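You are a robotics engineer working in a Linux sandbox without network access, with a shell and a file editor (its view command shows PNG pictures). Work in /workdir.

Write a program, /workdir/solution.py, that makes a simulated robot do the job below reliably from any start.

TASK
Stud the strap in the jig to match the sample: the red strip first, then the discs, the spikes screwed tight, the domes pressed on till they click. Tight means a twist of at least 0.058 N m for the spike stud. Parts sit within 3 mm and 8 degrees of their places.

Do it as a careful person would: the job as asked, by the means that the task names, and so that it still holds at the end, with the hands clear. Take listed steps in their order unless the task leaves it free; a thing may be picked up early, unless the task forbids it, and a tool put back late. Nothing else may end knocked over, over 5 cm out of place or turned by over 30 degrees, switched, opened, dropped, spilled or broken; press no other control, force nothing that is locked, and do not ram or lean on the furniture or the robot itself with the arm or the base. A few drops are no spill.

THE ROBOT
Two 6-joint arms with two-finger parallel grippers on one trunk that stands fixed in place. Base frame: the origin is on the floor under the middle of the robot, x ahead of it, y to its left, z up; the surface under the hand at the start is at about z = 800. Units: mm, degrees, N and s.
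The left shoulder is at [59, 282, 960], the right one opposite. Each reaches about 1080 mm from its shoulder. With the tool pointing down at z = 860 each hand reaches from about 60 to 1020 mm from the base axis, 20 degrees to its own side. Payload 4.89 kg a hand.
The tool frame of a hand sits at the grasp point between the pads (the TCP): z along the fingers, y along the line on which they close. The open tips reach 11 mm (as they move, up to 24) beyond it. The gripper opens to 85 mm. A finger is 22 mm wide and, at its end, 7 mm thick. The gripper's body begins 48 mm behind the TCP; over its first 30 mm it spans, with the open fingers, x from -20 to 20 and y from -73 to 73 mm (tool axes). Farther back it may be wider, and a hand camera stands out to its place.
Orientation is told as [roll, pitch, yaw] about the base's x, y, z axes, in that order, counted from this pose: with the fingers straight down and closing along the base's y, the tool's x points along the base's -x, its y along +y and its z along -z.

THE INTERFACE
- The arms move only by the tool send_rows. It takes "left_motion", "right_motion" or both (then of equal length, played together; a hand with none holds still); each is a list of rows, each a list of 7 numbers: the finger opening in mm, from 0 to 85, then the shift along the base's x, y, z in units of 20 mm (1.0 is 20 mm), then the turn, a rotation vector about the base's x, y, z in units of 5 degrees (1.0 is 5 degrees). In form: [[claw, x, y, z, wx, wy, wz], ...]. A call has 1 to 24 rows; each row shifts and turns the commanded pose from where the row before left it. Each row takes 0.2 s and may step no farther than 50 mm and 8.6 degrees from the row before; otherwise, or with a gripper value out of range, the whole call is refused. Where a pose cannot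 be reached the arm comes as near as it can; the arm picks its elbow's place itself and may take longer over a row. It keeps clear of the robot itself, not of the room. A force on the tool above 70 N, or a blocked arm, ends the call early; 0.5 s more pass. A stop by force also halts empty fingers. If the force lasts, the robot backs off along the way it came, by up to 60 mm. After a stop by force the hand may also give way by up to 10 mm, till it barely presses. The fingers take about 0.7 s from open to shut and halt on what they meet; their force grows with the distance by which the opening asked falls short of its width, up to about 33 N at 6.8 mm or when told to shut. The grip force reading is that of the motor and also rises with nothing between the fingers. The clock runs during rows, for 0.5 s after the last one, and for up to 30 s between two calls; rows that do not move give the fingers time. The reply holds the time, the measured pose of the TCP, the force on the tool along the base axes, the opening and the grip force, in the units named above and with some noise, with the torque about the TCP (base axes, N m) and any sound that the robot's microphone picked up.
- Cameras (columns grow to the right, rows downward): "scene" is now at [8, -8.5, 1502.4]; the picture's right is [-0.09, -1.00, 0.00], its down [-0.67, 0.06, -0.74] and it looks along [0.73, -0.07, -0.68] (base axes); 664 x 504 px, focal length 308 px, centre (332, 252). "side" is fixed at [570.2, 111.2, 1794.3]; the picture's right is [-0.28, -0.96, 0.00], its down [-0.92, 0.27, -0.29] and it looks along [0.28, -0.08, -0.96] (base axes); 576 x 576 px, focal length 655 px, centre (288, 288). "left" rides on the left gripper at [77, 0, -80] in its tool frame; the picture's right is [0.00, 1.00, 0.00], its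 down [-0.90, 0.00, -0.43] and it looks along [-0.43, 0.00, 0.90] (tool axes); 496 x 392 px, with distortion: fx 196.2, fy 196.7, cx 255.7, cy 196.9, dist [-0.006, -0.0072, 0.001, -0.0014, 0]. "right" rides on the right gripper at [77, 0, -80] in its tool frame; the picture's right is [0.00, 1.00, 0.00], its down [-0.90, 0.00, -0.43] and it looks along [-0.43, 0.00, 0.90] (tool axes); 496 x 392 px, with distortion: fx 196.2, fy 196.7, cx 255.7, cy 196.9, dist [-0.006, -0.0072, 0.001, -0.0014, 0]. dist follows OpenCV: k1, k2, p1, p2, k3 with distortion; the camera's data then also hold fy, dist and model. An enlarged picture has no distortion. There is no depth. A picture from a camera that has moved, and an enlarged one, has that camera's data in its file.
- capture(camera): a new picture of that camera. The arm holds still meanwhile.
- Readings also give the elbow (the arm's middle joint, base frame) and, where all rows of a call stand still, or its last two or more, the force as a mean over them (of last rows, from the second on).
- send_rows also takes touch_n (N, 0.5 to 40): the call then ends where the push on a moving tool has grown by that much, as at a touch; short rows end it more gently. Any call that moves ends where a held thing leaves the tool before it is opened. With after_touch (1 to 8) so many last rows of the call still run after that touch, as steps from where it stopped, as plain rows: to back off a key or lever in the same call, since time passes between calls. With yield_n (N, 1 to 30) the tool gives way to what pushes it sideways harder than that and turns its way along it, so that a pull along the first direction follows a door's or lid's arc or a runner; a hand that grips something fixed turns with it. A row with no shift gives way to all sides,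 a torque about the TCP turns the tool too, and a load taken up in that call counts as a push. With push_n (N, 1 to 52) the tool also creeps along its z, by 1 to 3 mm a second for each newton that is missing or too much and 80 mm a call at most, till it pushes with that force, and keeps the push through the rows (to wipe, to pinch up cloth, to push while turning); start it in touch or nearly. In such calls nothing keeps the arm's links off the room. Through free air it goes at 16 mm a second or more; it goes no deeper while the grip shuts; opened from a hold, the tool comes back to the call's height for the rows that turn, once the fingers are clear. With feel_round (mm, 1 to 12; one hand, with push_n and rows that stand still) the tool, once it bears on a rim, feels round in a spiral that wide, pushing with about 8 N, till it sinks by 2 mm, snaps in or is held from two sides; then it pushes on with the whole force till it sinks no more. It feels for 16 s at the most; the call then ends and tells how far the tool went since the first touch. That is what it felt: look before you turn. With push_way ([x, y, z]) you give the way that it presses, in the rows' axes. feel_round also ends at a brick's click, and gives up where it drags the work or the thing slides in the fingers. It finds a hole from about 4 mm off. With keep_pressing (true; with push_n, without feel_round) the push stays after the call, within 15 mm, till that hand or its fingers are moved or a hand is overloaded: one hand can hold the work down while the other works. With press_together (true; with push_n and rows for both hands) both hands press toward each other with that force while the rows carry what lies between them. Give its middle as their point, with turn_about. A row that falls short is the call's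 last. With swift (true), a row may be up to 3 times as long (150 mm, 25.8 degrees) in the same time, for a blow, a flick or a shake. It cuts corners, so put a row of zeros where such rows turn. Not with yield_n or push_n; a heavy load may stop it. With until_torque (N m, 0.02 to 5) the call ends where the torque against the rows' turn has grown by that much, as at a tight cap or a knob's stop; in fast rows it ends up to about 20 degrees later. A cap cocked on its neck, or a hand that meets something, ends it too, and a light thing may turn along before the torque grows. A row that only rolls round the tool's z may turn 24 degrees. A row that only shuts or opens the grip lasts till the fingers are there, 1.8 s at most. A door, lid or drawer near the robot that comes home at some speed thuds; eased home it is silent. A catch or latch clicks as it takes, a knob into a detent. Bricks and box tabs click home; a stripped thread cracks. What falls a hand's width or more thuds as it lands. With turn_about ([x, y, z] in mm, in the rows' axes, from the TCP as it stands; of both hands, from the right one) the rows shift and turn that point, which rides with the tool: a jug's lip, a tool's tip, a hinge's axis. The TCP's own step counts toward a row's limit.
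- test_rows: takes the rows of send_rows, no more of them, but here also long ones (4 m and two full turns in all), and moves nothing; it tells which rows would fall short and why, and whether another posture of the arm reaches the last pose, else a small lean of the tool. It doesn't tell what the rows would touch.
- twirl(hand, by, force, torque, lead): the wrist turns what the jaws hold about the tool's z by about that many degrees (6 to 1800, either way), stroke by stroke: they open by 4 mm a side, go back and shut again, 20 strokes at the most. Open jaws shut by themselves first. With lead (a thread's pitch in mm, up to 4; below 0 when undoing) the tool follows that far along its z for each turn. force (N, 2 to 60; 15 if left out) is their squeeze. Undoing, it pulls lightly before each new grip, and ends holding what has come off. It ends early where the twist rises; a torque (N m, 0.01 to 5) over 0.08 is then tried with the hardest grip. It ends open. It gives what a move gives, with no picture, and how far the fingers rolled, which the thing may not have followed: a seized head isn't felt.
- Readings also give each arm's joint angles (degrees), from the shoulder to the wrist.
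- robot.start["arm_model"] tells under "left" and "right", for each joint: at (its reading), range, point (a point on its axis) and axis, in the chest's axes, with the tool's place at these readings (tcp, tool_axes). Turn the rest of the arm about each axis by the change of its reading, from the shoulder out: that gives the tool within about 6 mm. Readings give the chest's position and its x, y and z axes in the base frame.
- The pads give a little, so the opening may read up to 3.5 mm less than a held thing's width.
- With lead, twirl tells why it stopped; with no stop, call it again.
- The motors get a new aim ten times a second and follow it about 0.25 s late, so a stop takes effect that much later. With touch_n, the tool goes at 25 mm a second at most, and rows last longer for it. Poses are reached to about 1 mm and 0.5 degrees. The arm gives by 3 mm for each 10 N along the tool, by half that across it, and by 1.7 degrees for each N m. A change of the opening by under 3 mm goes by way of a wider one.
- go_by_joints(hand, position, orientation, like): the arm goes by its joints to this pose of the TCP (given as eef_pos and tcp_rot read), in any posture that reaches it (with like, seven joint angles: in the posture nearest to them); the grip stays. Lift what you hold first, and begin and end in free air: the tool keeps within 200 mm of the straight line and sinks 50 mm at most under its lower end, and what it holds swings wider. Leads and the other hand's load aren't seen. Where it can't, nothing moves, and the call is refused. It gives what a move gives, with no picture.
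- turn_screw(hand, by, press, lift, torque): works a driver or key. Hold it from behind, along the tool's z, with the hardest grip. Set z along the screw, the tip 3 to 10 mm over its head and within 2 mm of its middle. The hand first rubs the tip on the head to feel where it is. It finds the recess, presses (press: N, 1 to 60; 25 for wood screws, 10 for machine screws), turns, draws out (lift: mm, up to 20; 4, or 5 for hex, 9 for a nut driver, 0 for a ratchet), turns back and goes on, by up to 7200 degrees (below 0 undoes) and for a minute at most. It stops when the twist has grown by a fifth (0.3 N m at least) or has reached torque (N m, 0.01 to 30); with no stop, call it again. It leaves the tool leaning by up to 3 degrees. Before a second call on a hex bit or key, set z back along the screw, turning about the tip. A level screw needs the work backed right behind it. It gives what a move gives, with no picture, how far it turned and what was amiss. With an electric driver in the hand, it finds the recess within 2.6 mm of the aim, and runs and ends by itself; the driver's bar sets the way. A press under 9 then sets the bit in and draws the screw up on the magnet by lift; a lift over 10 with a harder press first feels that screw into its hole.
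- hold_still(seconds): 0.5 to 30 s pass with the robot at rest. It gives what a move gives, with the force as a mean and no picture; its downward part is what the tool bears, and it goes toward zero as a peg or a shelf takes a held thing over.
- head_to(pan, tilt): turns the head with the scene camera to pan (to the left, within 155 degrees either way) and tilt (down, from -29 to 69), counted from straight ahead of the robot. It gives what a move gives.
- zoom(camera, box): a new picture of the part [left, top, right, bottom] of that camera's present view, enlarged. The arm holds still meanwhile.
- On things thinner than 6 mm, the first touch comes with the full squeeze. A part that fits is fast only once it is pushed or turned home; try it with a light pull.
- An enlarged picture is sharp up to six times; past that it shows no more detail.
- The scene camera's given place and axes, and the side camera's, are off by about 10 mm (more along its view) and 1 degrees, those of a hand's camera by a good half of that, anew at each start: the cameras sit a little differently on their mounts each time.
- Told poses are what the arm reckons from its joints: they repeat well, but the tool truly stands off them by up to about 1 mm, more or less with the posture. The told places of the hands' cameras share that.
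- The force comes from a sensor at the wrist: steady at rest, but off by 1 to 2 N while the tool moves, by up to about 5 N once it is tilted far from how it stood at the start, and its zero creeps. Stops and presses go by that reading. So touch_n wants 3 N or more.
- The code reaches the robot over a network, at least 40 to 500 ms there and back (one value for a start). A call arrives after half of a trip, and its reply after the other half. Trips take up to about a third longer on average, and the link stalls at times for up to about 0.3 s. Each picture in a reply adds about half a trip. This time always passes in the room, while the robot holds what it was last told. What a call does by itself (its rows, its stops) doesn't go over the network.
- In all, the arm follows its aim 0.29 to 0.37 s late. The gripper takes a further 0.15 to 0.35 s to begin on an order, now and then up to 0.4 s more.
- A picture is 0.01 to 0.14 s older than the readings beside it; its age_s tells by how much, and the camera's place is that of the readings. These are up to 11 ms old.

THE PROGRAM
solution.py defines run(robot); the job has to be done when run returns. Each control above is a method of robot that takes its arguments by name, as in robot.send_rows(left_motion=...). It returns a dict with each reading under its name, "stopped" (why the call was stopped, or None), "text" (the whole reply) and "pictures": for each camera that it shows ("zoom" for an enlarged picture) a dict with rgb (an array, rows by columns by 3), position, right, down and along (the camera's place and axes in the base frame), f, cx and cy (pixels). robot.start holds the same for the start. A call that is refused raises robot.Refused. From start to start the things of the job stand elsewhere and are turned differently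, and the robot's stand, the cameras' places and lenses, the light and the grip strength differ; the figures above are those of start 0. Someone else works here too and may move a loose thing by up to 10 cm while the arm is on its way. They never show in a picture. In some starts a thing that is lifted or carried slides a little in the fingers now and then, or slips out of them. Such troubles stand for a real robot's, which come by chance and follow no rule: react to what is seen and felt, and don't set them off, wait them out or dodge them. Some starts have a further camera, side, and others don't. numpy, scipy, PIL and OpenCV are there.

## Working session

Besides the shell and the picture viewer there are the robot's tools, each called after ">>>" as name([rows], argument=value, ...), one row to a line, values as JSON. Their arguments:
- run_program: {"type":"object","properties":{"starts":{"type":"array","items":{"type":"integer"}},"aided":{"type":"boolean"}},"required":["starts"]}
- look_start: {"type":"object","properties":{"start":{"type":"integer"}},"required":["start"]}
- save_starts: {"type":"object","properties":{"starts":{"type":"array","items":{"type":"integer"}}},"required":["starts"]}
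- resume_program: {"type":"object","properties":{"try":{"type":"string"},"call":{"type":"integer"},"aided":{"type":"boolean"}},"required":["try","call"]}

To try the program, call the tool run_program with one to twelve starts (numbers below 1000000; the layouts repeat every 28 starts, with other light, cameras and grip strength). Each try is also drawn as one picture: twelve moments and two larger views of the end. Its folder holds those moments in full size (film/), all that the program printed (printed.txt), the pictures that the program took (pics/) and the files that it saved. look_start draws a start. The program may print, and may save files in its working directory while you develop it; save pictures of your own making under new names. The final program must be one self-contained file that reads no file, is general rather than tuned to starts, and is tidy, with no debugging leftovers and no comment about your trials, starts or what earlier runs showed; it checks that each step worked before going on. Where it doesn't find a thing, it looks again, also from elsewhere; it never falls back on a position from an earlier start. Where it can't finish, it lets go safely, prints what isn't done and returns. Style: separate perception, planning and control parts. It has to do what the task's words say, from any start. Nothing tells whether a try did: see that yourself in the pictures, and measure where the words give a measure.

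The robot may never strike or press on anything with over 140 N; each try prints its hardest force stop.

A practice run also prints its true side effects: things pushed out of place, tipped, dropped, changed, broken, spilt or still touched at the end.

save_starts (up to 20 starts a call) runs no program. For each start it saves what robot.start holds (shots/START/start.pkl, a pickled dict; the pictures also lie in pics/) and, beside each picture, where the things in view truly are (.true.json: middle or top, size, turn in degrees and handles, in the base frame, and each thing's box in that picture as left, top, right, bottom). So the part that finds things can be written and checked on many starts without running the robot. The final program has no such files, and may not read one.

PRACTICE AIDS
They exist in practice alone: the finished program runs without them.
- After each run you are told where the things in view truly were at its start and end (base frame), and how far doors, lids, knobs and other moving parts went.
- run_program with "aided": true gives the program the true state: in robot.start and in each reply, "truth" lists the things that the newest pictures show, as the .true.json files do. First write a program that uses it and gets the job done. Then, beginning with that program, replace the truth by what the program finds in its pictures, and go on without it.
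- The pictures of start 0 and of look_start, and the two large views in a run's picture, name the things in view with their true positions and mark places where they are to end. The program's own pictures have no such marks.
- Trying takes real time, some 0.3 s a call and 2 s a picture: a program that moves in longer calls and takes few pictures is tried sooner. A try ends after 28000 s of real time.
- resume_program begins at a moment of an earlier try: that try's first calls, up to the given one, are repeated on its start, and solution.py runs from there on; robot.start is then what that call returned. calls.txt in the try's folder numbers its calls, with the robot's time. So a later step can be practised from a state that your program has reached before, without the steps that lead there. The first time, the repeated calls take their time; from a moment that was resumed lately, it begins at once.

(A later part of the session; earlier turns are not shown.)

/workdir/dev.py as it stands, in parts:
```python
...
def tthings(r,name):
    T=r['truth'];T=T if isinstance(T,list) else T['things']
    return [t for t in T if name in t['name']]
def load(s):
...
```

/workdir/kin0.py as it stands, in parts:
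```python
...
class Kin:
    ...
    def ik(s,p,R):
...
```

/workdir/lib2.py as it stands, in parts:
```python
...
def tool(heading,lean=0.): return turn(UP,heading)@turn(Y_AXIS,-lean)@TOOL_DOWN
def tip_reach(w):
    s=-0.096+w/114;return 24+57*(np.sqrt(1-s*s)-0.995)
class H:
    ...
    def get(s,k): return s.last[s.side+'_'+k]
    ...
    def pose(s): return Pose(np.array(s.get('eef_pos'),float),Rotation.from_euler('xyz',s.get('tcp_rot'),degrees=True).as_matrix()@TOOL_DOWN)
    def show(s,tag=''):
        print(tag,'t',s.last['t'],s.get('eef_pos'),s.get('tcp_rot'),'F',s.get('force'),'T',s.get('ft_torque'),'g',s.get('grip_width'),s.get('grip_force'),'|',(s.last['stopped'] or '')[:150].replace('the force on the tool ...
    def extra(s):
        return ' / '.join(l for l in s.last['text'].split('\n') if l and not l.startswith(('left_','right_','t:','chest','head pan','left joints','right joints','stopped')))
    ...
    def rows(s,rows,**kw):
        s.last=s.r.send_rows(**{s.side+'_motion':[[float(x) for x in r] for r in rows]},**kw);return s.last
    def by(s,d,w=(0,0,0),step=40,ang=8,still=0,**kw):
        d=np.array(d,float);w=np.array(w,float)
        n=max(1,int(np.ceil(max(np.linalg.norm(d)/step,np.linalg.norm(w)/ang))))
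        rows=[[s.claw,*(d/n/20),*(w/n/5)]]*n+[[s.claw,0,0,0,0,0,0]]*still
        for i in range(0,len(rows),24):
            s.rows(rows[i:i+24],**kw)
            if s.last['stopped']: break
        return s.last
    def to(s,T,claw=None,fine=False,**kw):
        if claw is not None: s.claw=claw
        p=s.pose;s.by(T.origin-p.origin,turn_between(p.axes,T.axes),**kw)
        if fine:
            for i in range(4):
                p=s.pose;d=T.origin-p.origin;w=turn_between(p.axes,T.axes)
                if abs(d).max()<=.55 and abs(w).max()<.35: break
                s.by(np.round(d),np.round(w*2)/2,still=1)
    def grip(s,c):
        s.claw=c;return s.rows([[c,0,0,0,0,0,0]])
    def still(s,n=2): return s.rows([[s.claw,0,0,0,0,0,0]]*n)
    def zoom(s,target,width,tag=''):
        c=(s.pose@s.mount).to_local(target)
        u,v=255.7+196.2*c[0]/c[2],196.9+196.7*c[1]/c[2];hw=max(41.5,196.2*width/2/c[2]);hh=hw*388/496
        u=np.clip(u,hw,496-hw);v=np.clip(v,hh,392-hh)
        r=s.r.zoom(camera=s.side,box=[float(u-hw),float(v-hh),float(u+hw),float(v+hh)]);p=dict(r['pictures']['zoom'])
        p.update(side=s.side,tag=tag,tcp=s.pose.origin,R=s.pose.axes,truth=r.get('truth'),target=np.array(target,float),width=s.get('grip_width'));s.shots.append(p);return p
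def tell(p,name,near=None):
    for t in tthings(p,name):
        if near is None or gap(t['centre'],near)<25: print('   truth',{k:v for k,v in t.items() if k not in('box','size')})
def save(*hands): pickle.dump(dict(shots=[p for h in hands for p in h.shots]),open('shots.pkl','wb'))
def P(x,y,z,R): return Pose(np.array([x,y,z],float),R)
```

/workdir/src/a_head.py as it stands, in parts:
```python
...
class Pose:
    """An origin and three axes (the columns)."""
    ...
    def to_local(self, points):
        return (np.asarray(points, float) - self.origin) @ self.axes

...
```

View /workdir/v/a.png

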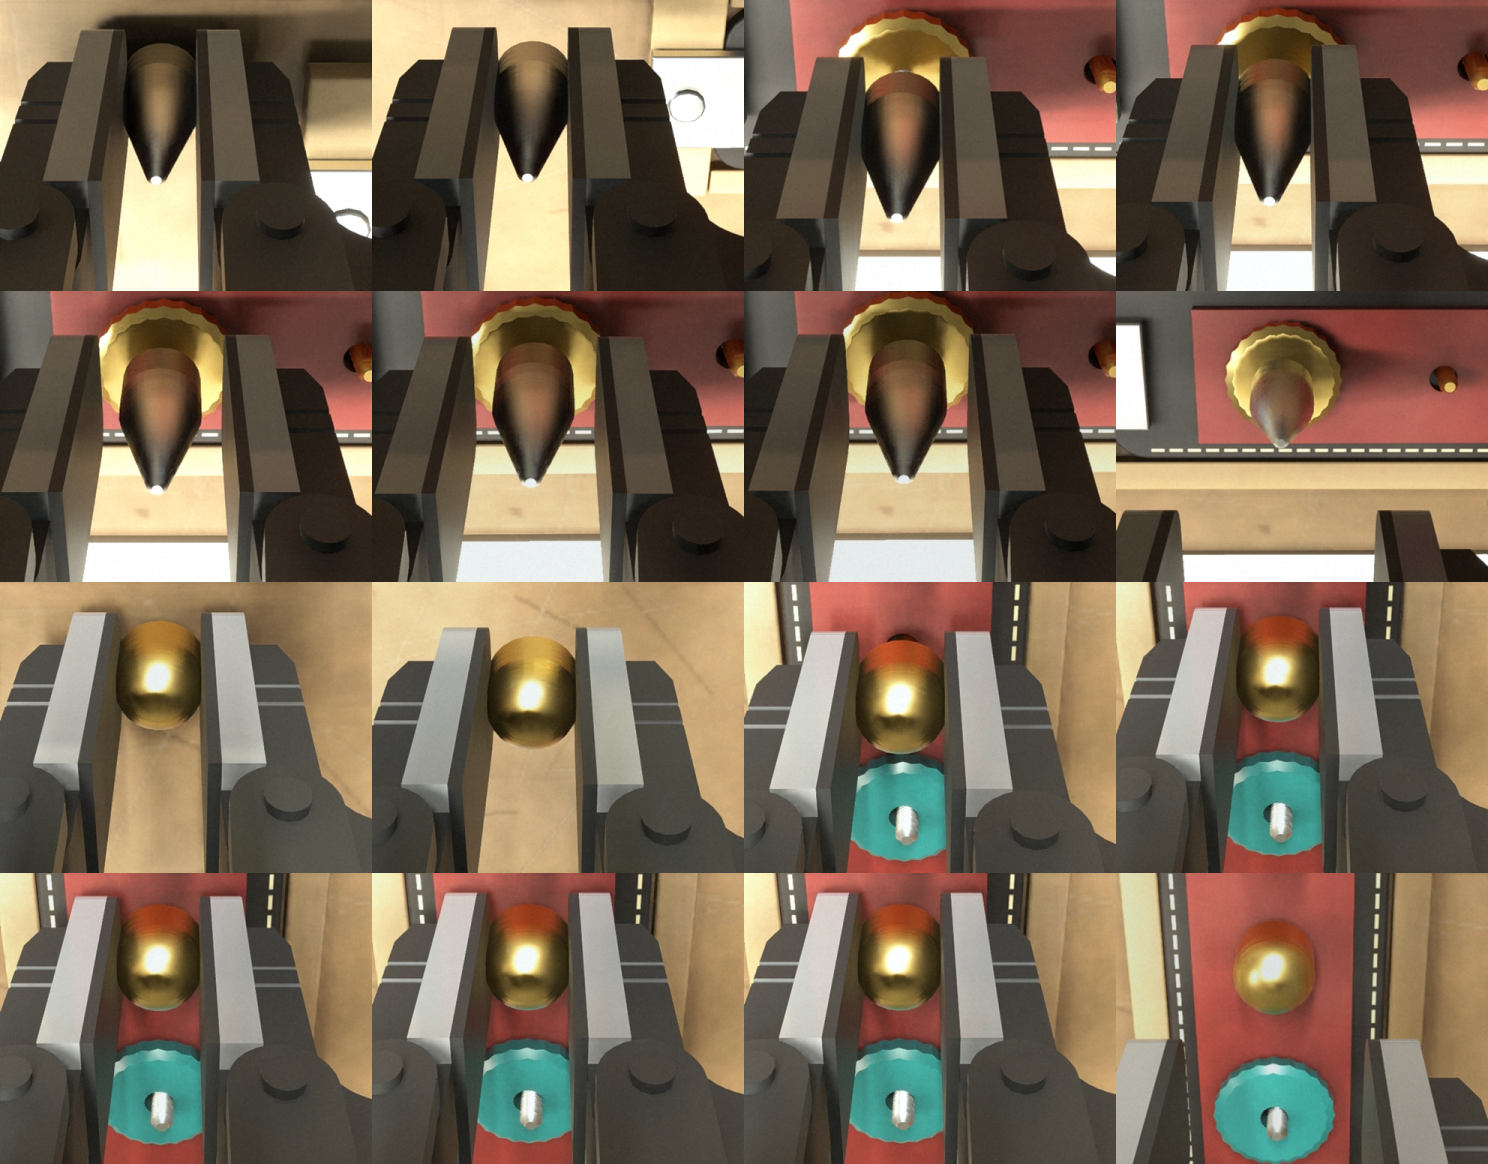

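```bash
cd /workdir && cat > solution.py <<'EOF'
import sys; sys.path.insert(0,'/workdir')
from lib2 import *
def run(robot):
    h=H(robot,'right');py=-12
    for i in range(1):
        h.last=robot.twirl(hand='right',by=1800,torque=0.075,lead=0.7);h.show('twirl');print(h.last['text'])
        tell(h.zoom([615,py,830],60,'s'),'spike',[615,py])
    h.grip(0);h.show('grip')
    def tq(n=4):
        v=[]
        for i in range(n): h.still(3);v.append(h.get('ft_torque')[2])
        return v
    print(tq(8))
    h.last=robot.hold_still(seconds=3);h.show('hold')
    h.last=robot.hold_still(seconds=3);h.show('hold')
    h.last=robot.hold_still(seconds=3);h.show('hold')
    for i in range(24):
        h.by([0,0,0],[0,0,-2 if i<10 else -6]);e=h.extra();print(h.get('tcp_rot'),tq(3),e,h.extra())
        if i%3==0: tell(h.zoom([615,py,830],60,'s'),'spike',[615,py])
    save(h)
EOF
```

```text
(no output)
```

>>> resume_program(try="013_start3", call=111, aided=true)

```text
start 3: the program ran to its end; ended at 446 s after 118 calls; force stops 0; side effects: spike2 is still touched; picture: runs/014_start3/film.png
truly, at the start (base frame, mm): red leather strip middle [535.0, 90.0, 818.0], turned -90.0 degrees; brass concho disc middle [575.0, 290.0, 819.0], turned 90.0 degrees; teal concho disc middle [575.0, 350.0, 819.0], turned 90.0 degrees; teal concho disc middle [650.0, 290.0, 819.0], turned 90.0 degrees; brass concho disc middle [650.0, 350.0, 819.0], turned 90.0 degrees; spike stud middle [686.0, -128.0, 822.0], turned -163.0 degrees; spike stud middle [692.0, -180.0, 822.0], turned -44.0 degrees; spike stud middle [589.0, -90.0, 822.0], turned 110.0 degrees; spike stud middle [630.0, -210.0, 822.0], turned 135.0 degrees; dome stud middle [592.0, -245.0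, 808.0], turned -20.0 degrees; dome stud middle [745.0, -204.0, 807.0], turned -91.0 degrees; dome stud middle [600.0, -176.0, 816.0], turned 160.0 degrees; waist strap middle [615.0, 90.0, 817.0], turned -90.0 degrees; studding board middle [615.0, 90.0, 810.0], turned -90.0 degrees; sample card middle [695.0, 90.0, 828.0], turned -90.0 degrees; iron pattern weight middle [540.0, 450.0, 824.0], turned 90.0 degrees
truly, at the end (base frame, mm): red leather strip middle [620.0, 76.0, 815.0], turned -89.0 degrees; brass concho disc middle [619.0, 178.0, 818.0], turned 91.0 degrees; teal concho disc middle [620.0, 110.0, 818.0], turned 91.0 degrees; teal concho disc middle [621.0, 42.0, 818.0], turned 75.0 degrees; brass concho disc middle [621.0, -25.0, 818.0], turned 90.0 degrees; spike stud middle [692.0, -140.0, 822.0], turned -163.0 degrees; spike stud middle [698.0, -192.0, 822.0], turned -44.0 degrees; spike stud middle [621.0, -25.0, 833.0], turned 134.0 degrees; spike stud middle [636.0, -222.0, 822.0], turned 135.0 degrees; dome stud middle [592.0, -245.0, 808.0], turned -20.0 degrees; dome stud middle [746.0, -204.0, 807.0], turned -90.0 degrees; dome stud middle [606.0, -188.0, 816.0], turned 161.0 degrees; waist strap middle [620.0, 77.0, 817.0], turned -90.0 degrees; studding board middle [619.0, 77.0, 810.0], turned -90.0 degrees; sample card middle [699.0, 78.0, 828.0], turned -90.0 degrees; iron pattern weight middle [540.0, 450.0, 824.0], turned 90.0 degrees
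 833.0], 'yaw': 136.0, 'tilt': 0, 'foot_top_z': [820.0, 846.0]}
[-0.7, 0.5, -150.8] [0.01, 0.01, 0.0] right hand out of reach, approached as far as the arm can: row 1 (row 1: joint 6 at its end (1 is at the shoulder); short by 1.0 mm and 6.0 degrees) 
[-0.7, 0.6, -150.8] [0.02, 0.02, 0.01] right hand out of reach, approached as far as the arm can: row 1 (row 1: joint 6 at its end (1 is at the shoulder); short by 1.0 mm and 6.0 degrees) 
[-1.1, 0.2, -151.2] [-0.01, -0.01, 0.0] right hand out of reach, approached as far as the arm can: row 1 (row 1: joint 6 at its end (1 is at the shoulder); short by 1.0 mm and 6.0 degrees) 
   truth {'name': 'spike stud', 'centre': [618.0, -17.0, 833.0], 'yaw': 135.0, 'tilt': 1, 'foot_top_z': [820.0, 846.0]}
[-1.1, 0.3, -151.3] [0.02, 0.02, 0.02] right hand out of reach, approached as far as the arm can: row 1 (row 1: joint 6 at its end (1 is at the shoulder); short by 1.0 mm and 6.0 degrees) 
[-1.2, 0.3, -151.6] [0.01, 0.02, 0.01] right hand out of reach, approached as far as the arm can: row 1 (row 1: joint 6 at its end (1 is at the shoulder); short by 1.0 mm and 6.0 degrees) 
[-1.3, 0.3, -151.5] [0.02, 0.01, 0.01] right hand out of reach, approached as far as the arm can: row 1 (row 1: joint 6 at its end (1 is at the shoulder); short by 1.0 mm and 6.0 degrees) 
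   truth {'name': 'spike stud', 'centre': [619.0, -20.0, 833.0], 'yaw': 135.0, 'tilt': 1, 'foot_top_z': [820.0, 846.0]}
[-1.7, 0.6, -151.9] [0.02, 0.03, 0.02] right hand out of reach, approached as far as the arm can: row 1 (row 1: joint 6 at its end (1 is at the shoulder); short by 1.0 mm and 6.0 degrees) 
[-1.9, 0.7, -151.9] [0.0, 0.03, 0.03] right hand out of reach, approached as far as the arm can: row 1 (row 1: joint 6 at its end (1 is at the shoulder); short by 1.0 mm and 6.0 degrees) 
[-2.1, 0.4, -152.2] [0.01, 0.0, 0.03] right hand out of reach, approached as far as the arm can: row 1 (row 1: joint 6 at its end (1 is at the shoulder); short by 1.0 mm and 6.0 degrees) 
   truth {'name': 'spike stud', 'centre': [620.0, -24.0, 833.0], 'yaw': 134.0, 'tilt': 1, 'foot_top_z': [820.0, 846.0]}
[-2.2, 0.5, -152.5] [0.0, 0.01, 0.01] right hand out of reach, approached as far as the arm can: row 1 (row 1: joint 6 at its end (1 is at the shoulder); short by 1.0 mm and 6.0 degrees) 
[-2.3, 0.5, -152.4] [0.02, 0.01, 0.01] right hand out of reach, approached as far as the arm can: row 1 (row 1: joint 6 at its end (1 is at the shoulder); short by 1.0 mm and 6.0 degrees)
```

```bash
cd /workdir; cat runs/014_start3/printed.txt | cut -c1-420 | head -42
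```

```text
twirl t 292.5 [614.0, -11.9, 848.5] [0.2, 0.2, -130.1] F [0.3, -0.6, 0.4] T [0.1, 0.07, 0.01] g 18.9 0.1 |  | fingers rolled: 1030.0 / strokes: 7
t: 292.5
left_eef_pos: [499.7, 419.6, 1080.6]
left_tcp_rot: [0.3, 0.1, 0.0]
left_force: [0.0, 0.2, -0.2]
left_mean force: [0.2, -0.07, -0.12]
left_ft_torque: [-0.01, -0.02, 0.0]
left_grip_width: 31.5
left_grip_force: 0.0
left_joint angles: [-17.5, -9.3, 0.0, 107.6, 98.3, 90.3, -17.5]
left_elbow: [-2.8, 393.1, 1379.0]
right_eef_pos: [614.0, -11.9, 848.5]
right_tcp_rot: [0.2, 0.2, -130.1]
right_force: [0.3, -0.6, 0.4]
right_mean force: [0.23, -0.78, 0.61]
right_ft_torque: [0.1, 0.07, 0.01]
right_grip_width: 18.9
right_grip_force: 0.1
right_joint angles: [25.2, 35.5, 0.0, 88.0, 123.8, 90.1, 155.3]
right_elbow: [279.9, -308.9, 1306.1]
chest position: [-0.1, 0.1, 960.0]
chest axes: [[1.0, 0.0, 0.0], [0.0, 1.0, 0.0], [0.0, 0.0, 1.0]]
head pan, tilt: [1.5, 47.9]
fingers rolled: 1030.0
strokes: 7
   truth {'name': 'spike stud', 'centre': [614.0, -11.0, 833.0], 'yaw': 157.0, 'tilt': 0, 'foot_top_z': [820.0, 846.0]}
grip t 294.1 [614.0, -11.8, 848.5] [0.3, 0.2, -130.1] F [0.0, -0.4, 0.3] T [0.06, 0.02, 0.0] g 12.4 40.5 |  | 
[0.01, 0.01, 0.03, 0.02, 0.02, 0.02, 0.02, 0.02]
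hold t 309.2 [614.0, -11.9, 848.5] [0.2, 0.2, -130.1] F [0.2, -0.4, 0.7] T [0.08, 0.07, 0.01] g 12.4 41.0 |  | 
hold t 312.9 [614.0, -11.9, 848.5] [0.2, 0.2, -130.1] F [0.3, -0.5, 0.5] T [0.07, 0.07, 0.02] g 12.4 41.0 |  | 
hold t 316.5 [614.0, -11.9, 848.5] [0.2, 0.2, -130.1] F [0.5, -0.3, 0.6] T [0.06, 0.12, 0.02] g 12.4 40.2 |  | 
[0.2, 0.2, -132.1] [0.0, 0.0, 0.0]  
   truth {'name': 'spike stud', 'centre': [614.0, -11.0, 833.0], 'yaw': 155.0, 'tilt': 0, 'foot_top_z': [820.0, 846.0]}
[0.2, 0.2, -134.1] [0.01, 0.01, 0.01]  
[0.2, 0.2, -135.8] [0.02, 0.02, 0.02]  
[0.2, 0.2, -138.0] [0.02, 0.02, 0.02]  
   truth {'name': 'spike stud', 'centre': [614.0, -11.0, 833.0], 'yaw': 149.0, 'tilt': 0, 'foot_top_z': [820.0, 846.0]}
[0.2, 0.2, -140.1] [0.03, 0.03, 0.03]  
[0.2, 0.2, -142.2] [0.02, 0.02, 0.03]  
[0.2, 0.2, -143.8] [0.02, 0.01, 0.01]  
   truth {'name': 'spike stud', 'centre': [614.0, -11.0, 833.0], 'yaw': 143.0, 'tilt': 0, 'foot_top_z': [820.0, 846.0]}
[0.2, 0.2, -145.9] [0.02, 0.02, 0.01]  
```

```bash
cd /workdir && sed -n 42,60p runs/014_start3/printed.txt | cut -c1-220; for r in 012 013 014; do ls -l --time-style=full-iso runs/${r}_start3 runs/${r}_start3/pics | awk '{print $7,$9}' | sort | sed -n '3,5p;$p'; echo; done; ls -l --time-style=full-iso runs/014_start3/pics | awk '{print $7,$9}' | grep png
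```

```text
[0.2, 0.2, -145.9] [0.02, 0.02, 0.01]  
[0.2, 0.2, -148.0] [0.01, 0.02, 0.01]  
[0.2, 0.2, -150.0] [0.03, 0.04, 0.02]  
   truth {'name': 'spike stud', 'centre': [614.0, -12.0, 833.0], 'yaw': 137.0, 'tilt': 0, 'foot_top_z': [820.0, 846.0]}
[0.2, 0.3, -150.0] [0.04, 0.04, 0.04] right hand out of reach, approached as far as the arm can: row 1 (row 1: joint 6 at its end (1 is at the shoulder); short by 1.0 mm and 6.0 degrees) 
[0.2, 0.3, -150.4] [0.03, 0.03, 0.03] right hand out of reach, approached as far as the arm can: row 1 (row 1: joint 6 at its end (1 is at the shoulder); short by 1.0 mm and 6.0 degrees) 
[-0.5, 0.5, -150.4] [0.02, 0.03, 0.03] right hand out of reach, approached as far as the arm can: row 1 (row 1: joint 6 at its end (1 is at the shoulder); short by 1.0 mm and 6.0 degrees) 
   truth {'name': 'spike stud', 'centre': [616.0, -14.0, 833.0], 'yaw': 136.0, 'tilt': 0, 'foot_top_z': [820.0, 846.0]}
[-0.7, 0.5, -150.8] [0.01, 0.01, 0.0] right hand out of reach, approached as far as the arm can: row 1 (row 1: joint 6 at its end (1 is at the shoulder); short by 1.0 mm and 6.0 degrees) 
[-0.7, 0.6, -150.8] [0.02, 0.02, 0.01] right hand out of reach, approached as far as the arm can: row 1 (row 1: joint 6 at its end (1 is at the shoulder); short by 1.0 mm and 6.0 degrees) 
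[-1.1, 0.2, -151.2] [-0.01, -0.01, 0.0] right hand out of reach, approached as far as the arm can: row 1 (row 1: joint 6 at its end (1 is at the shoulder); short by 1.0 mm and 6.0 degrees) 
   truth {'name': 'spike stud', 'centre': [618.0, -17.0, 833.0], 'yaw': 135.0, 'tilt': 1, 'foot_top_z': [820.0, 846.0]}
[-1.1, 0.3, -151.3] [0.02, 0.02, 0.02] right hand out of reach, approached as far as the arm can: row 1 (row 1: joint 6 at its end (1 is at the shoulder); short by 1.0 mm and 6.0 degrees) 
[-1.2, 0.3, -151.6] [0.01, 0.02, 0.01] right hand out of reach, approached as far as the arm can: row 1 (row 1: joint 6 at its end (1 is at the shoulder); short by 1.0 mm and 6.0 degrees) 
[-1.3, 0.3, -151.5] [0.02, 0.01, 0.01] right hand out of reach, approached as far as the arm can: row 1 (row 1: joint 6 at its end (1 is at the shoulder); short by 1.0 mm and 6.0 degrees) 
   truth {'name': 'spike stud', 'centre': [619.0, -20.0, 833.0], 'yaw': 135.0, 'tilt': 1, 'foot_top_z': [820.0, 846.0]}
[-1.7, 0.6, -151.9] [0.02, 0.03, 0.02] right hand out of reach, approached as far as the arm can: row 1 (row 1: joint 6 at its end (1 is at the shoulder); short by 1.0 mm and 6.0 degrees) 
[-1.9, 0.7, -151.9] [0.0, 0.03, 0.03] right hand out of reach, approached as far as the arm can: row 1 (row 1: joint 6 at its end (1 is at the shoulder); short by 1.0 mm and 6.0 degrees) 
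[-2.1, 0.4, -152.2] [0.01, 0.0, 0.03] right hand out of reach, approached as far as the arm can: row 1 (row 1: joint 6 at its end (1 is at the shoulder); short by 1.0 mm and 6.0 degrees) 
 
 
 
16:37:49.968898916 film

 
 
 
16:50:39.504927042 film

 
 
 
17:31:05.661015716 film

00:00:00.000000000 140_zoom.png
00:00:00.000000000 158_zoom.png
00:00:00.000000000 172_zoom.png
00:00:00.000000000 186_zoom.png
00:00:00.000000000 200_zoom.png
00:00:00.000000000 214_zoom.png
00:00:00.000000000 228_zoom.png
00:00:00.000000000 241_zoom.png
00:00:00.000000000 255_zoom.png
```

```bash
cd /workdir && cat > solution.py <<'EOF'
import sys; sys.path.insert(0,'/workdir')
from lib2 import *
def run(robot):
    h=H(robot,'right');py=-12
    def roll_rows(deg,claw,step=23.5):
        n=int(np.ceil(abs(deg)/step));return [[claw,0,0,0,*(h.pose.z*deg/n/5)]]*n
    j6=lambda:h.get('joint angles')[6]
    T0=time.time()
    for i in range(4):
        h.rows([[19,0,0,0,0,0,0]]+roll_rows(-165-j6(),19)+[[19,0,0,-.05*(i%2),0,0,0]]+[[9.5,0,0,0,0,0,0]]);h.show('back');print(j6(),time.time()-T0)
        h.rows(roll_rows(165-j6(),9.5),until_torque=0.035);h.show('turn');print(j6(),time.time()-T0)
        tell(h.last,'spike',[615,py]) if 'truth' in h.last else None
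        if h.last['stopped']: break
    tell(h.zoom([615,py,830],60,'s'),'spike',[615,py])
    h.rows([[19,0,0,0,0,0,0]]+roll_rows(-165-j6(),19));h.show('back')
    h.rows([[9.5,0,0,0,0,0,0]]);h.show('grip')
    for claw,steps in((9.5,[3]*8+[8]*3),(7.5,[5]*4),(0,[5]*6+[15]*4)):
        if claw!=9.5: h.rows([[claw,0,0,0,0,0,0]]);h.show('grip')
        for s in steps:
            h.rows(roll_rows(s,claw));print(claw,j6(),h.get('ft_torque'),h.get('grip_force'),h.extra())
        tell(h.zoom([615,py,830],60,'s'),'spike',[615,py])
    h.rows([[19,0,0,0,0,0,0]]);h.show('open');print(time.time()-T0)
    save(h)
EOF
```

```text
(no output)
```

>>> resume_program(try="013_start3", call=111, aided=true)

```text
start 3: the program ran to its end; ended at 299 s after 42 calls; force stops 0; side effects: none; picture: runs/015_start3/film.png
truly, at the start (base frame, mm): red leather strip middle [535.0, 90.0, 818.0], turned -90.0 degrees; brass concho disc middle [575.0, 290.0, 819.0], turned 90.0 degrees; teal concho disc middle [575.0, 350.0, 819.0], turned 90.0 degrees; teal concho disc middle [650.0, 290.0, 819.0], turned 90.0 degrees; brass concho disc middle [650.0, 350.0, 819.0], turned 90.0 degrees; spike stud middle [686.0, -128.0, 822.0], turned -163.0 degrees; spike stud middle [692.0, -180.0, 822.0], turned -44.0 degrees; spike stud middle [589.0, -90.0, 822.0], turned 110.0 degrees; spike stud middle [630.0, -210.0, 822.0], turned 135.0 degrees; dome stud middle [592.0, -245.0, 808.0], turned -20.0 degrees; dome stud middle [745.0, -204.0, 807.0], turned -91.0 degrees; dome stud middle [600.0, -176.0, 816.0], turned 160.0 degrees; waist strap middle [615.0, 90.0, 817.0], turned -90.0 degrees; studding board middle [615.0, 90.0, 810.0], turned -90.0 degrees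; sample card middle [695.0, 90.0, 828.0], turned -90.0 degrees; iron pattern weight middle [540.0, 450.0, 824.0], turned 90.0 degrees
truly, at the end (base frame, mm): red leather strip middle [615.0, 90.0, 814.0], turned -90.0 degrees; brass concho disc middle [615.0, 192.0, 818.0], turned 90.0 degrees; teal concho disc middle [615.0, 124.0, 818.0], turned 90.0 degrees; teal concho disc middle [615.0, 56.0, 818.0], turned 75.0 degrees; brass concho disc middle [614.0, -12.0, 818.0], turned 88.0 degrees; spike stud middle [686.0, -128.0, 822.0], turned -163.0 degrees; spike stud middle [692.0, -180.0, 822.0], turned -44.0 degrees; spike stud middle [614.0, -12.0, 833.0], turned 82.0 degrees; spike stud middle [630.0, -210.0, 822.0], turned 135.0 degrees; dome stud middle [592.0, -245.0, 808.0], turned -20.0 degrees; dome stud middle [745.0, -204.0, 807.0], turned -91.0 degrees; dome stud middle [600.0, -176.0, 816.0], turned 160.0 degrees; waist strap middle [615.0, 90.0, 817.0], turned -90.0 degrees; studding board middle [615.0, 90.0, 810.0], turned -90.0 degrees; sample card middle [695.0, 90.0, 828.0], turned -90.0 degrees; iron pattern weight middle [540.0, 450.0, 824.0], turned 90.0 degrees
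399093628
   truth {'name': 'spike stud', 'centre': [615.0, -12.0, 833.0], 'yaw': -153.0, 'tilt': 1, 'foot_top_z': [820.0, 846.0]}
back t 260.7 [615.0, -11.6, 846.8] [-0.9, 0.6, -170.0] F [0.3, -0.2, 0.4] T [0.03, 0.08, 0.01] g 12.4 8.4 |  | 
-165.1 112.36911082267761
turn t 262.9 [614.9, -11.5, 846.7] [0.0, -1.1, 69.9] F [0.5, 0.0, 0.3] T [0.03, 0.12, 0.0] g 12.4 9.5 | stopped in row 7 (right hand): the torque grew by the amount asked | 
-45.0 125.38067722320557
   truth {'name': 'spike stud', 'centre': [615.0, -12.0, 833.0], 'yaw': 118.0, 'tilt': 0, 'foot_top_z': [820.0, 846.0]}
   truth {'name': 'spike stud', 'centre': [615.0, -12.0, 833.0], 'yaw': 118.0, 'tilt': 0, 'foot_top_z': [820.0, 846.0]}
back t 266.2 [614.9, -11.4, 846.7] [-0.9, 0.6, -169.2] F [-0.1, -0.3, 0.8] T [0.05, 0.01, 0.01] g 18.9 0.0 |  | 
grip t 267.6 [614.9, -11.6, 846.8] [-0.8, 0.6, -169.3] F [0.3, -1.0, 0.9] T [0.02, 0.07, 0.0] g 12.4 8.3 |  | 
9.5 -162.6 [0.03, 0.11, 0.05] 8.6 
9.5 -159.9 [0.0, 0.05, 0.03] 8.7 
9.5 -156.8 [0.1, 0.07, 0.02] 8.8 
9.5 -153.7 [0.13, 0.05, 0.03] 9.6 
9.5 -150.7 [0.08, 0.14, 0.03] 8.5 
9.5 -147.7 [0.11, 0.13, 0.03] 9.4 
9.5 -145.0 [0.12, 0.2, 0.01] 8.9 
9.5 -141.7 [0.09, 0.0, 0.02] 8.6 
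9.5 -133.9 [0.08, 0.06, 0.03] 8.6 
9.5 -125.9 [0.02, 0.09, 0.05] 9.0 
9.5 -117.7 [-0.01, 0.0, 0.03] 8.9 
   truth {'name': 'spike stud', 'centre': [615.0, -11.0, 833.0], 'yaw': 118.0, 'tilt': 0, 'foot_top_z': [820.0, 846.0]}
grip t 280.9 [614.9, -11.6, 846.8] [-0.9, -0.2, 142.5] F [-0.1, -0.2, 0.1] T [0.03, 0.02, 0.01] g 12.4 18.9 |  | 
7.5 -112.8 [0.05, 0.06, 0.04] 18.7 
7.5 -107.9 [0.02, 0.05, 0.03] 18.8 
7.5 -102.9 [0.01, -0.02, 0.07] 19.0 
7.5 -98.0 [0.04, 0.1, 0.07] 18.9 
   truth {'name': 'spike stud', 'centre': [615.0, -11.0, 833.0], 'yaw': 110.0, 'tilt': 0, 'foot_top_z': [820.0, 846.0]}
grip t 286.7 [614.8, -11.9, 846.7] [-1.0, -0.4, 122.4] F [0.2, -0.4, 0.1] T [0.05, 0.08, 0.03] g 12.0 41.0 |  | 
0 -92.8 [0.0, 0.08, 0.08] 40.6 
0 -87.9 [0.02, 0.09, 0.11] 41.0 
0 -82.9 [0.06, 0.04, 0.12] 40.2 
0 -77.8 [0.11, 0.07, 0.13] 41.1 
0 -72.9 [-0.02, 0.06, 0.15] 40.4 
0 -68.0 [0.08, -0.01, 0.16] 40.7 
0 -53.0 [0.05, 0.15, 0.09] 40.4 
0 -38.1 [0.01, 0.07, 0.19] 40.4 
0 -22.9 [-0.03, -0.05, 0.1] 40.3 
0 -7.9 [0.13, 0.05, 0.14] 40.7 
   truth {'name': 'spike stud', 'centre': [614.0, -12.0, 833.0], 'yaw': 82.0, 'tilt': 0, 'foot_top_z': [820.0, 846.0]}
open t 299.3 [614.8, -11.5, 846.6] [0.4, -1.0, 32.7] F [0.5, -0.8, 0.3] T [0.12, 0.1, 0.02] g 19.1 0.1 |  | 
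284.1989960670471
```

```bash
cd /workdir; cat runs/015_start3/printed.txt | cut -c1-320 | head -32
```

```text
back t 231.6 [615.0, -11.5, 848.7] [-0.8, 0.3, -170.1] F [0.2, -0.7, 0.4] T [0.03, 0.03, 0.01] g 12.0 6.6 |  | 
-165.0 5.602008104324341
turn t 235.4 [615.0, -11.8, 848.2] [-0.6, 0.8, -140.1] F [0.4, 0.0, 0.5] T [-0.03, 0.06, 0.01] g 12.0 6.7 |  | 
165.0 26.71449899673462
   truth {'name': 'spike stud', 'centre': [615.0, -12.0, 834.0], 'yaw': 145.0, 'tilt': 0, 'foot_top_z': [821.0, 847.0]}
back t 241.1 [615.1, -11.7, 847.7] [-1.1, 0.3, -170.1] F [-0.6, -0.6, 0.8] T [0.07, -0.06, 0.0] g 12.4 8.3 |  | 
-165.1 36.48910355567932
turn t 245.3 [614.9, -11.6, 847.3] [-0.6, 0.7, -140.0] F [0.2, 0.3, 0.7] T [-0.05, 0.04, 0.01] g 12.4 8.3 |  | 
164.9 61.059468030929565
   truth {'name': 'spike stud', 'centre': [615.0, -12.0, 834.0], 'yaw': 176.0, 'tilt': 0, 'foot_top_z': [821.0, 847.0]}
back t 250.8 [615.0, -11.6, 847.6] [-0.9, 0.5, -170.3] F [-0.6, -0.2, 0.4] T [-0.02, -0.03, 0.01] g 12.0 8.7 |  | 
-164.9 71.76003789901733
turn t 255.1 [614.9, -11.6, 847.4] [-0.6, 0.7, -140.4] F [-0.2, -0.8, -0.3] T [0.07, -0.01, 0.01] g 12.0 9.0 |  | 
165.2 99.2520399093628
   truth {'name': 'spike stud', 'centre': [615.0, -12.0, 833.0], 'yaw': -153.0, 'tilt': 1, 'foot_top_z': [820.0, 846.0]}
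back t 260.7 [615.0, -11.6, 846.8] [-0.9, 0.6, -170.0] F [0.3, -0.2, 0.4] T [0.03, 0.08, 0.01] g 12.4 8.4 |  | 
-165.1 112.36911082267761
turn t 262.9 [614.9, -11.5, 846.7] [0.0, -1.1, 69.9] F [0.5, 0.0, 0.3] T [0.03, 0.12, 0.0] g 12.4 9.5 | stopped in row 7 (right hand): the torque grew by the amount asked | 
-45.0 125.38067722320557
   truth {'name': 'spike stud', 'centre': [615.0, -12.0, 833.0], 'yaw': 118.0, 'tilt': 0, 'foot_top_z': [820.0, 846.0]}
   truth {'name': 'spike stud', 'centre': [615.0, -12.0, 833.0], 'yaw': 118.0, 'tilt': 0, 'foot_top_z': [820.0, 846.0]}
back t 266.2 [614.9, -11.4, 846.7] [-0.9, 0.6, -169.2] F [-0.1, -0.3, 0.8] T [0.05, 0.01, 0.01] g 18.9 0.0 |  | 
grip t 267.6 [614.9, -11.6, 846.8] [-0.8, 0.6, -169.3] F [0.3, -1.0, 0.9] T [0.02, 0.07, 0.0] g 12.4 8.3 |  | 
9.5 -162.6 [0.03, 0.11, 0.05] 8.6 
9.5 -159.9 [0.0, 0.05, 0.03] 8.7 
9.5 -156.8 [0.1, 0.07, 0.02] 8.8 
9.5 -153.7 [0.13, 0.05, 0.03] 9.6 
9.5 -150.7 [0.08, 0.14, 0.03] 8.5 
9.5 -147.7 [0.11, 0.13, 0.03] 9.4 
9.5 -145.0 [0.12, 0.2, 0.01] 8.9 
9.5 -141.7 [0.09, 0.0, 0.02] 8.6 
9.5 -133.9 [0.08, 0.06, 0.03] 8.6 
```

```bash
cd /workdir && cat > t7.py <<'EOF'
from lib2 import *
import json
for s in range(28):
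    st=pickle.load(open(f'shots/{s}/start.pkl','rb'))
    T={}
    for f in glob.glob(f'shots/{s}/pics/*.true.json'):
        t=json.load(open(f));t=t if isinstance(t,list) else t['things']
        for x in t: T[(x['name'],tuple(x['centre']))]=x
    T=list(T.values())
    c=np.array([t for t in T if 'red leather' in t['name']][0]['centre']);d=np.mean([t['centre'] for t in T if 'concho' in t['name']],0)
    e=np.array([0,np.sign(d[1]-c[1]),0.]);n=np.cross(UP,e);o=c-80*n;o[2]=809;B=Pose(o,np.column_stack([e,n,UP]))
    K={k:Kin(st,k) for k in('left','right')}
    m=[[int(K[k].ik(o+e*34*i+UP*40,tool(0))[1]) for i in range(-3,4)] for k in K]
    print(s,o[:2],'L',m[0],'R',m[1],st['chest position'],[(t['name'][0],*B.to_local(t['centre']).astype(int).tolist(),t['tilt'],t['yaw']) for t in T if ' stud' in t['name'] and t['tilt']>2])
    pickle.dump(dict(things=T,board=(o,B.axes)),open(f'shots/{s}/layout.pkl','wb'))
EOF
python t7.py
```

```text
0 [835. -40.] L [62, 47, 31, 14, -2, -21, -40] R [3, 20, 37, 52, 67, 80, 92] [-0.1, -0.1, 960.0] [('s', -356, -75, 4, 7, 125.0), ('s', -341, -16, 5, 8, 99.0)]
1 [885. -90.] L [-4, -19, -36, -53, -71, -90, -110] R [-15, 0, 14, 27, 39, 50, 60] [-0.1, -0.1, 960.1] [('s', -351, 15, 5, 10, 110.0)]
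2 [565.  40.] L [217, 240, 262, 283, 302, 321, 338] R [296, 275, 254, 232, 209, 185, 160] [0.0, 0.0, 960.2] [('s', -283, -148, -4, 107, -102.0)]
3 [615.  90.] L [212, 232, 251, 269, 285, 300, 314] R [226, 206, 184, 162, 138, 114, 89] [-0.1, 0.1, 960.0] [('d', -294, -130, -2, 90, -91.0)]
4 [ 835. -140.] L [16, -1, -20, -39, -60, -81, -102] R [52, 66, 79, 92, 102, 112, 120] [0.1, 0.0, 959.9] [('s', -339, -82, 5, 8, -88.0), ('d', -335, -3, -2, 102, 3.0)]
5 [615.  90.] L [212, 232, 251, 269, 286, 301, 314] R [226, 206, 184, 161, 138, 114, 89] [-0.0, 0.0, 960.1] [('s', -226, -149, -4, 107, 89.0)]
6 [835.  60.] L [99, 87, 75, 61, 46, 30, 13] R [-52, -32, -13, 4, 21, 38, 53] [-0.1, 0.0, 960.0] [('s', -290, -148, -4, 107, 91.0), ('s', -229, -148, -4, 107, 83.0)]
7 [835. -40.] L [62, 47, 31, 15, -2, -21, -40] R [3, 21, 37, 53, 67, 80, 92] [0.0, 0.1, 960.1] [('s', -341, 10, -4, 107, -122.0), ('s', -262, -149, -4, 107, -102.0)]
8 [835.  60.] L [99, 88, 75, 61, 46, 31, 14] R [-52, -32, -13, 4, 22, 38, 54] [0.2, -0.0, 960.1] [('s', -239, -143, -3, 92, 92.0)]
9 [835. -40.] L [62, 47, 31, 15, -2, -21, -40] R [3, 20, 37, 52, 67, 80, 92] [-0.1, -0.1, 960.0] [('s', -334, 53, -3, 92, 173.0)]
10 [615.  90.] L [212, 232, 251, 269, 286, 301, 314] R [226, 205, 184, 161, 138, 114, 89] [0.0, -0.1, 960.0] []
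11 [885.  60.] L [51, 41, 29, 16, 2, -13, -29] R [-93, -73, -55, -37, -21, -5, 8] [0.2, 0.0, 959.9] [('s', -335, -87, -4, 107, -175.0), ('s', -326, 23, -3, 90, -8.0)]
12 [835. -90.] L [40, 24, 6, -11, -30, -50, -70] R [28, 44, 59, 73, 86, 97, 108] [0.0, 0.0, 960.1] [('d', -359, 27, -2, 6, -144.0)]
13 [615.  90.] L [212, 232, 251, 269, 286, 301, 314] R [226, 206, 184, 162, 138, 114, 89] [-0.0, 0.1, 960.2] []
14 [565.  40.] L [217, 240, 262, 283, 302, 321, 338] R [295, 275, 254, 232, 209, 184, 160] [-0.1, -0.1, 960.0] []
15 [835. -40.] L [62, 48, 32, 15, -2, -21, -40] R [3, 21, 37, 53, 67, 80, 92] [0.3, -0.2, 960.0] []
16 [835.  10.] L [82, 68, 54, 39, 22, 5, -12] R [-23, -4, 12, 29, 45, 60, 74] [-0.1, 0.1, 960.1] []
17 [565.  40.] L [217, 240, 262, 282, 302, 321, 337] R [295, 275, 254, 232, 208, 184, 160] [-0.1, -0.1, 960.0] [('s', -328, 55, -3, 92, -174.0), ('d', -246, -152, -2, 90, -92.0)]
18 [ 835. -140.] L [16, -1, -20, -39, -60, -81, -102] R [51, 66, 79, 91, 102, 112, 120] [-0.1, -0.1, 960.0] [('d', -355, 105, -2, 6, -151.0)]
19 [835.  60.] L [99, 87, 75, 61, 46, 30, 14] R [-52, -32, -13, 4, 21, 38, 53] [0.0, -0.1, 960.2] []
20 [835. -40.] L [62, 47, 31, 15, -2, -21, -40] R [3, 21, 37, 53, 67, 80, 92] [0.2, 0.1, 960.1] [('s', -333, 111, -3, 90, -177.0), ('d', -362, 106, -2, 5, 90.0)]
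21 [835.  10.] L [82, 69, 54, 39, 23, 5, -12] R [-23, -4, 13, 30, 45, 60, 74] [0.1, -0.1, 959.9] []
22 [835.  10.] L [81, 68, 54, 39, 22, 5, -12] R [-23, -5, 12, 29, 45, 60, 74] [-0.2, 0.1, 959.8] [('d', -333, -77, -2, 180, 18.0)]
23 [615.  90.] L [212, 232, 251, 269, 285, 300, 314] R [226, 205, 184, 161, 138, 114, 89] [-0.0, 0.0, 959.9] [('s', -265, -142, -4, 107, 115.0), ('d', -332, 47, -1, 9, -15.0)]
24 [835.  60.] L [99, 87, 75, 61, 46, 30, 13] R [-52, -32, -13, 4, 22, 38, 53] [-0.0, 0.0, 959.8] []
25 [835.  10.] L [82, 69, 54, 39, 23, 5, -12] R [-23, -4, 12, 29, 45, 60, 74] [0.0, 0.0, 959.9] [('s', -335, 6, -3, 90, -5.0), ('d', -341, -102, -2, 90, -162.0)]
26 [835. -90.] L [40, 24, 6, -11, -30, -50, -71] R [28, 44, 59, 73, 86, 97, 108] [0.1, 0.0, 960.2] []
27 [ 835. -140.] L [16, -1, -20, -39, -59, -80, -102] R [52, 66, 79, 92, 102, 112, 120] [0.2, -0.0, 959.8] []
```

View /workdir/runs/013_start3/film.png

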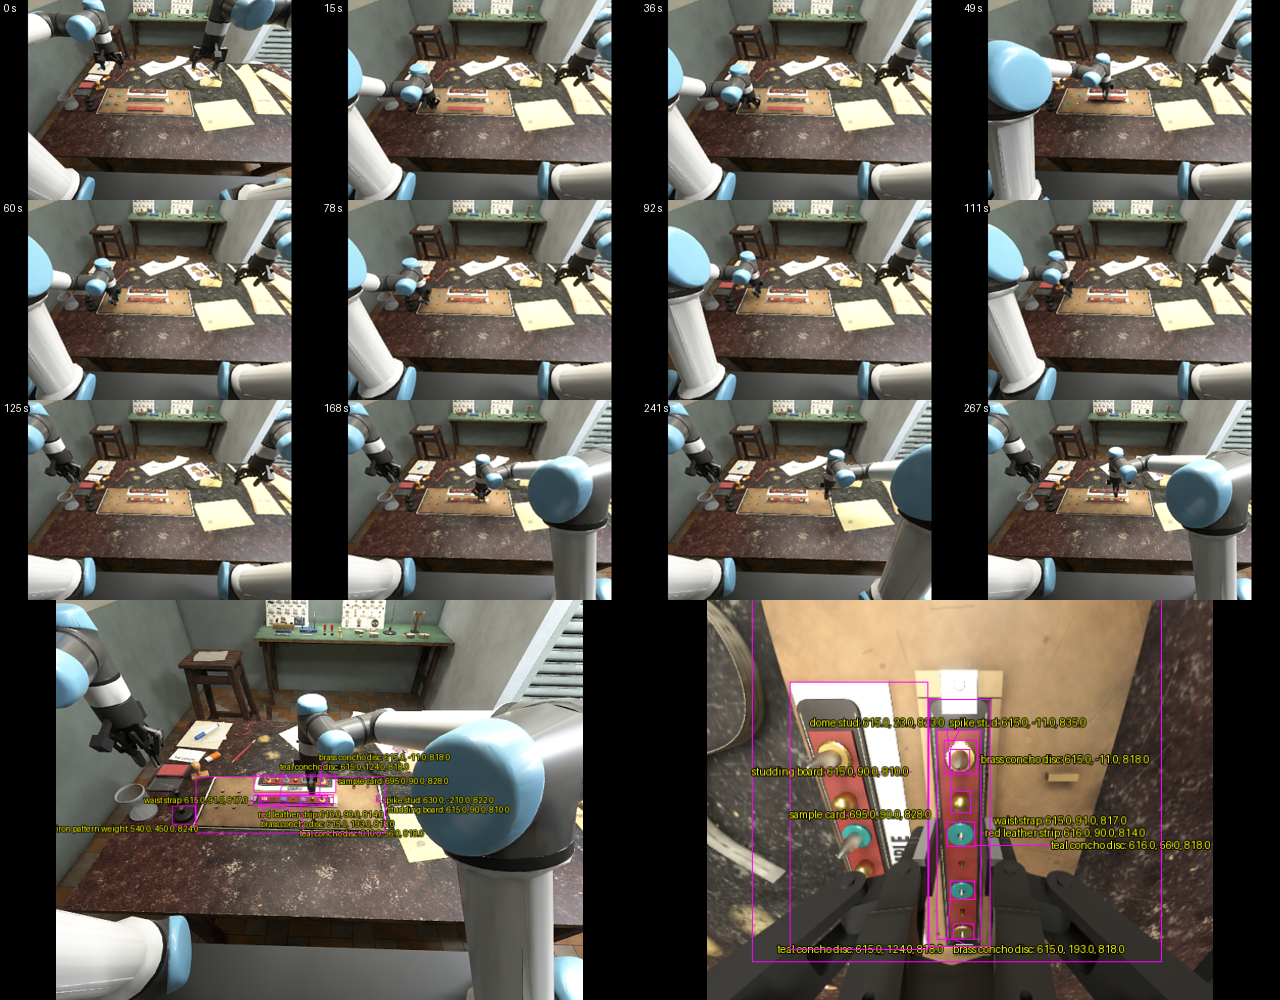

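```bash
cd /workdir && cat > solution.py <<'EOF'
import sys; sys.path.insert(0,'/workdir')
from lib2 import *
def run(robot):
    T0=time.time()
    L=H(robot,'left');h=H(robot,'right')
    y0=tthings(robot.start,'red leather')[0]['centre']
    if y0[0]<500:   # start 14: fixtures
        ox,oy=565,40
        h.to(P(500,-420,1080,tool(0)))
        R=tool(-90)
        L.to(P(ox-80,oy,880,R),claw=44);L.to(P(ox-80,oy,815.0+tip_reach(30),R),fine=True);L.grip(0);L.by([0,0,25]);L.by([-60,0,0]);L.by([0,0,-45],step=3,touch_n=4);L.grip(44);L.by([0,0,60])
        def touch(x,y,R,tag):
            L.to(P(x,y,855,R),claw=0,fine=True);L.by([0,0,-26],step=2,touch_n=4);print(tag,x-ox,y-oy,round(L.pose.origin[2]-24-809,1));L.by([0,0,22])
        touch(ox-40,oy+180,tool(-90),'board');touch(ox-30,oy+50,tool(-90),'rail');touch(ox-12,oy+50,tool(-90),'strap');touch(ox,oy+152,tool(0),'clamp');touch(ox+58,oy+20,tool(-90),'card')
        L.claw=85
        for (x,y) in ((-110,-60),(-110,130),(30,130),(30,-60),(-110,260)):
            L.to(Pose(np.array([ox+x+77,oy+y,960.]),tool(0)))
            L.zoom([ox-40,oy+max(y,0)*.9-(60 if y<0 else 0),809],240,'fix')
        L.to(P(600,200,1000,tool(-90)))
        robot.zoom(camera='scene',box=[200,100,400,255])
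        save(L);return
    L.to(P(500,420,1080,tool(0)))
    def roll_rows(deg,claw,step=23.5):
        n=int(np.ceil(abs(deg)/step));return [[claw,0,0,0,*(h.pose.z*deg/n/5)]]*n
    R=tool(0);x,y,py=589,-90,-12
    h.to(P(x,y,900,R),claw=26);h.to(P(x,y,810.5+tip_reach(12),R),fine=True);h.grip(0);h.by([0,0,35])
    for dx,dy in ((4,0),(3,0),(2,0),(1,0),(0,0),(-1,0),(-2,0),(-3,0),(0,3),(0,2),(0,1),(0,-1),(0,-2),(0,-3)):
        h.to(P(615+dx,py+dy,828+tip_reach(12),R),fine=True);a=h.pose.origin
        h.by([0,0,-6],step=1,touch_n=3);h.show('down %s %s'%((dx,dy),a));tell(h.zoom([615,py,830],60,'s'),'spike',[615,py]);tell(h.shots[-1],'waist');h.by([0,0,3]);h.show('up')
    h.to(P(615,py,828+tip_reach(12),R),fine=True);h.by([0,0,-6],step=1,touch_n=3);h.show('down')
    h.grip(22);h.still(5);tell(h.zoom([615,py,830],60,'s'),'spike',[615,py])
    h.by([0,0,0],[0,-2.5,0]);h.by([-1,0,0]);h.rows(roll_rows(-160-h.get('joint angles')[6],22));h.show('leaned')
    for i in range(3):
        h.rows([[7.5,0,0,0,0,0,0]]+roll_rows(320,7.5),until_torque=.04);h.show('turn');tell(h.zoom([615,py,830],60,'s'),'spike',[615,py]);tell(h.shots[-1],'waist')
        h.rows([[20,0,0,0,0,0,0]]+roll_rows(-160-h.get('joint angles')[6],20))
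    print(time.time()-T0);save(h)
EOF
```

```text
(no output)
```

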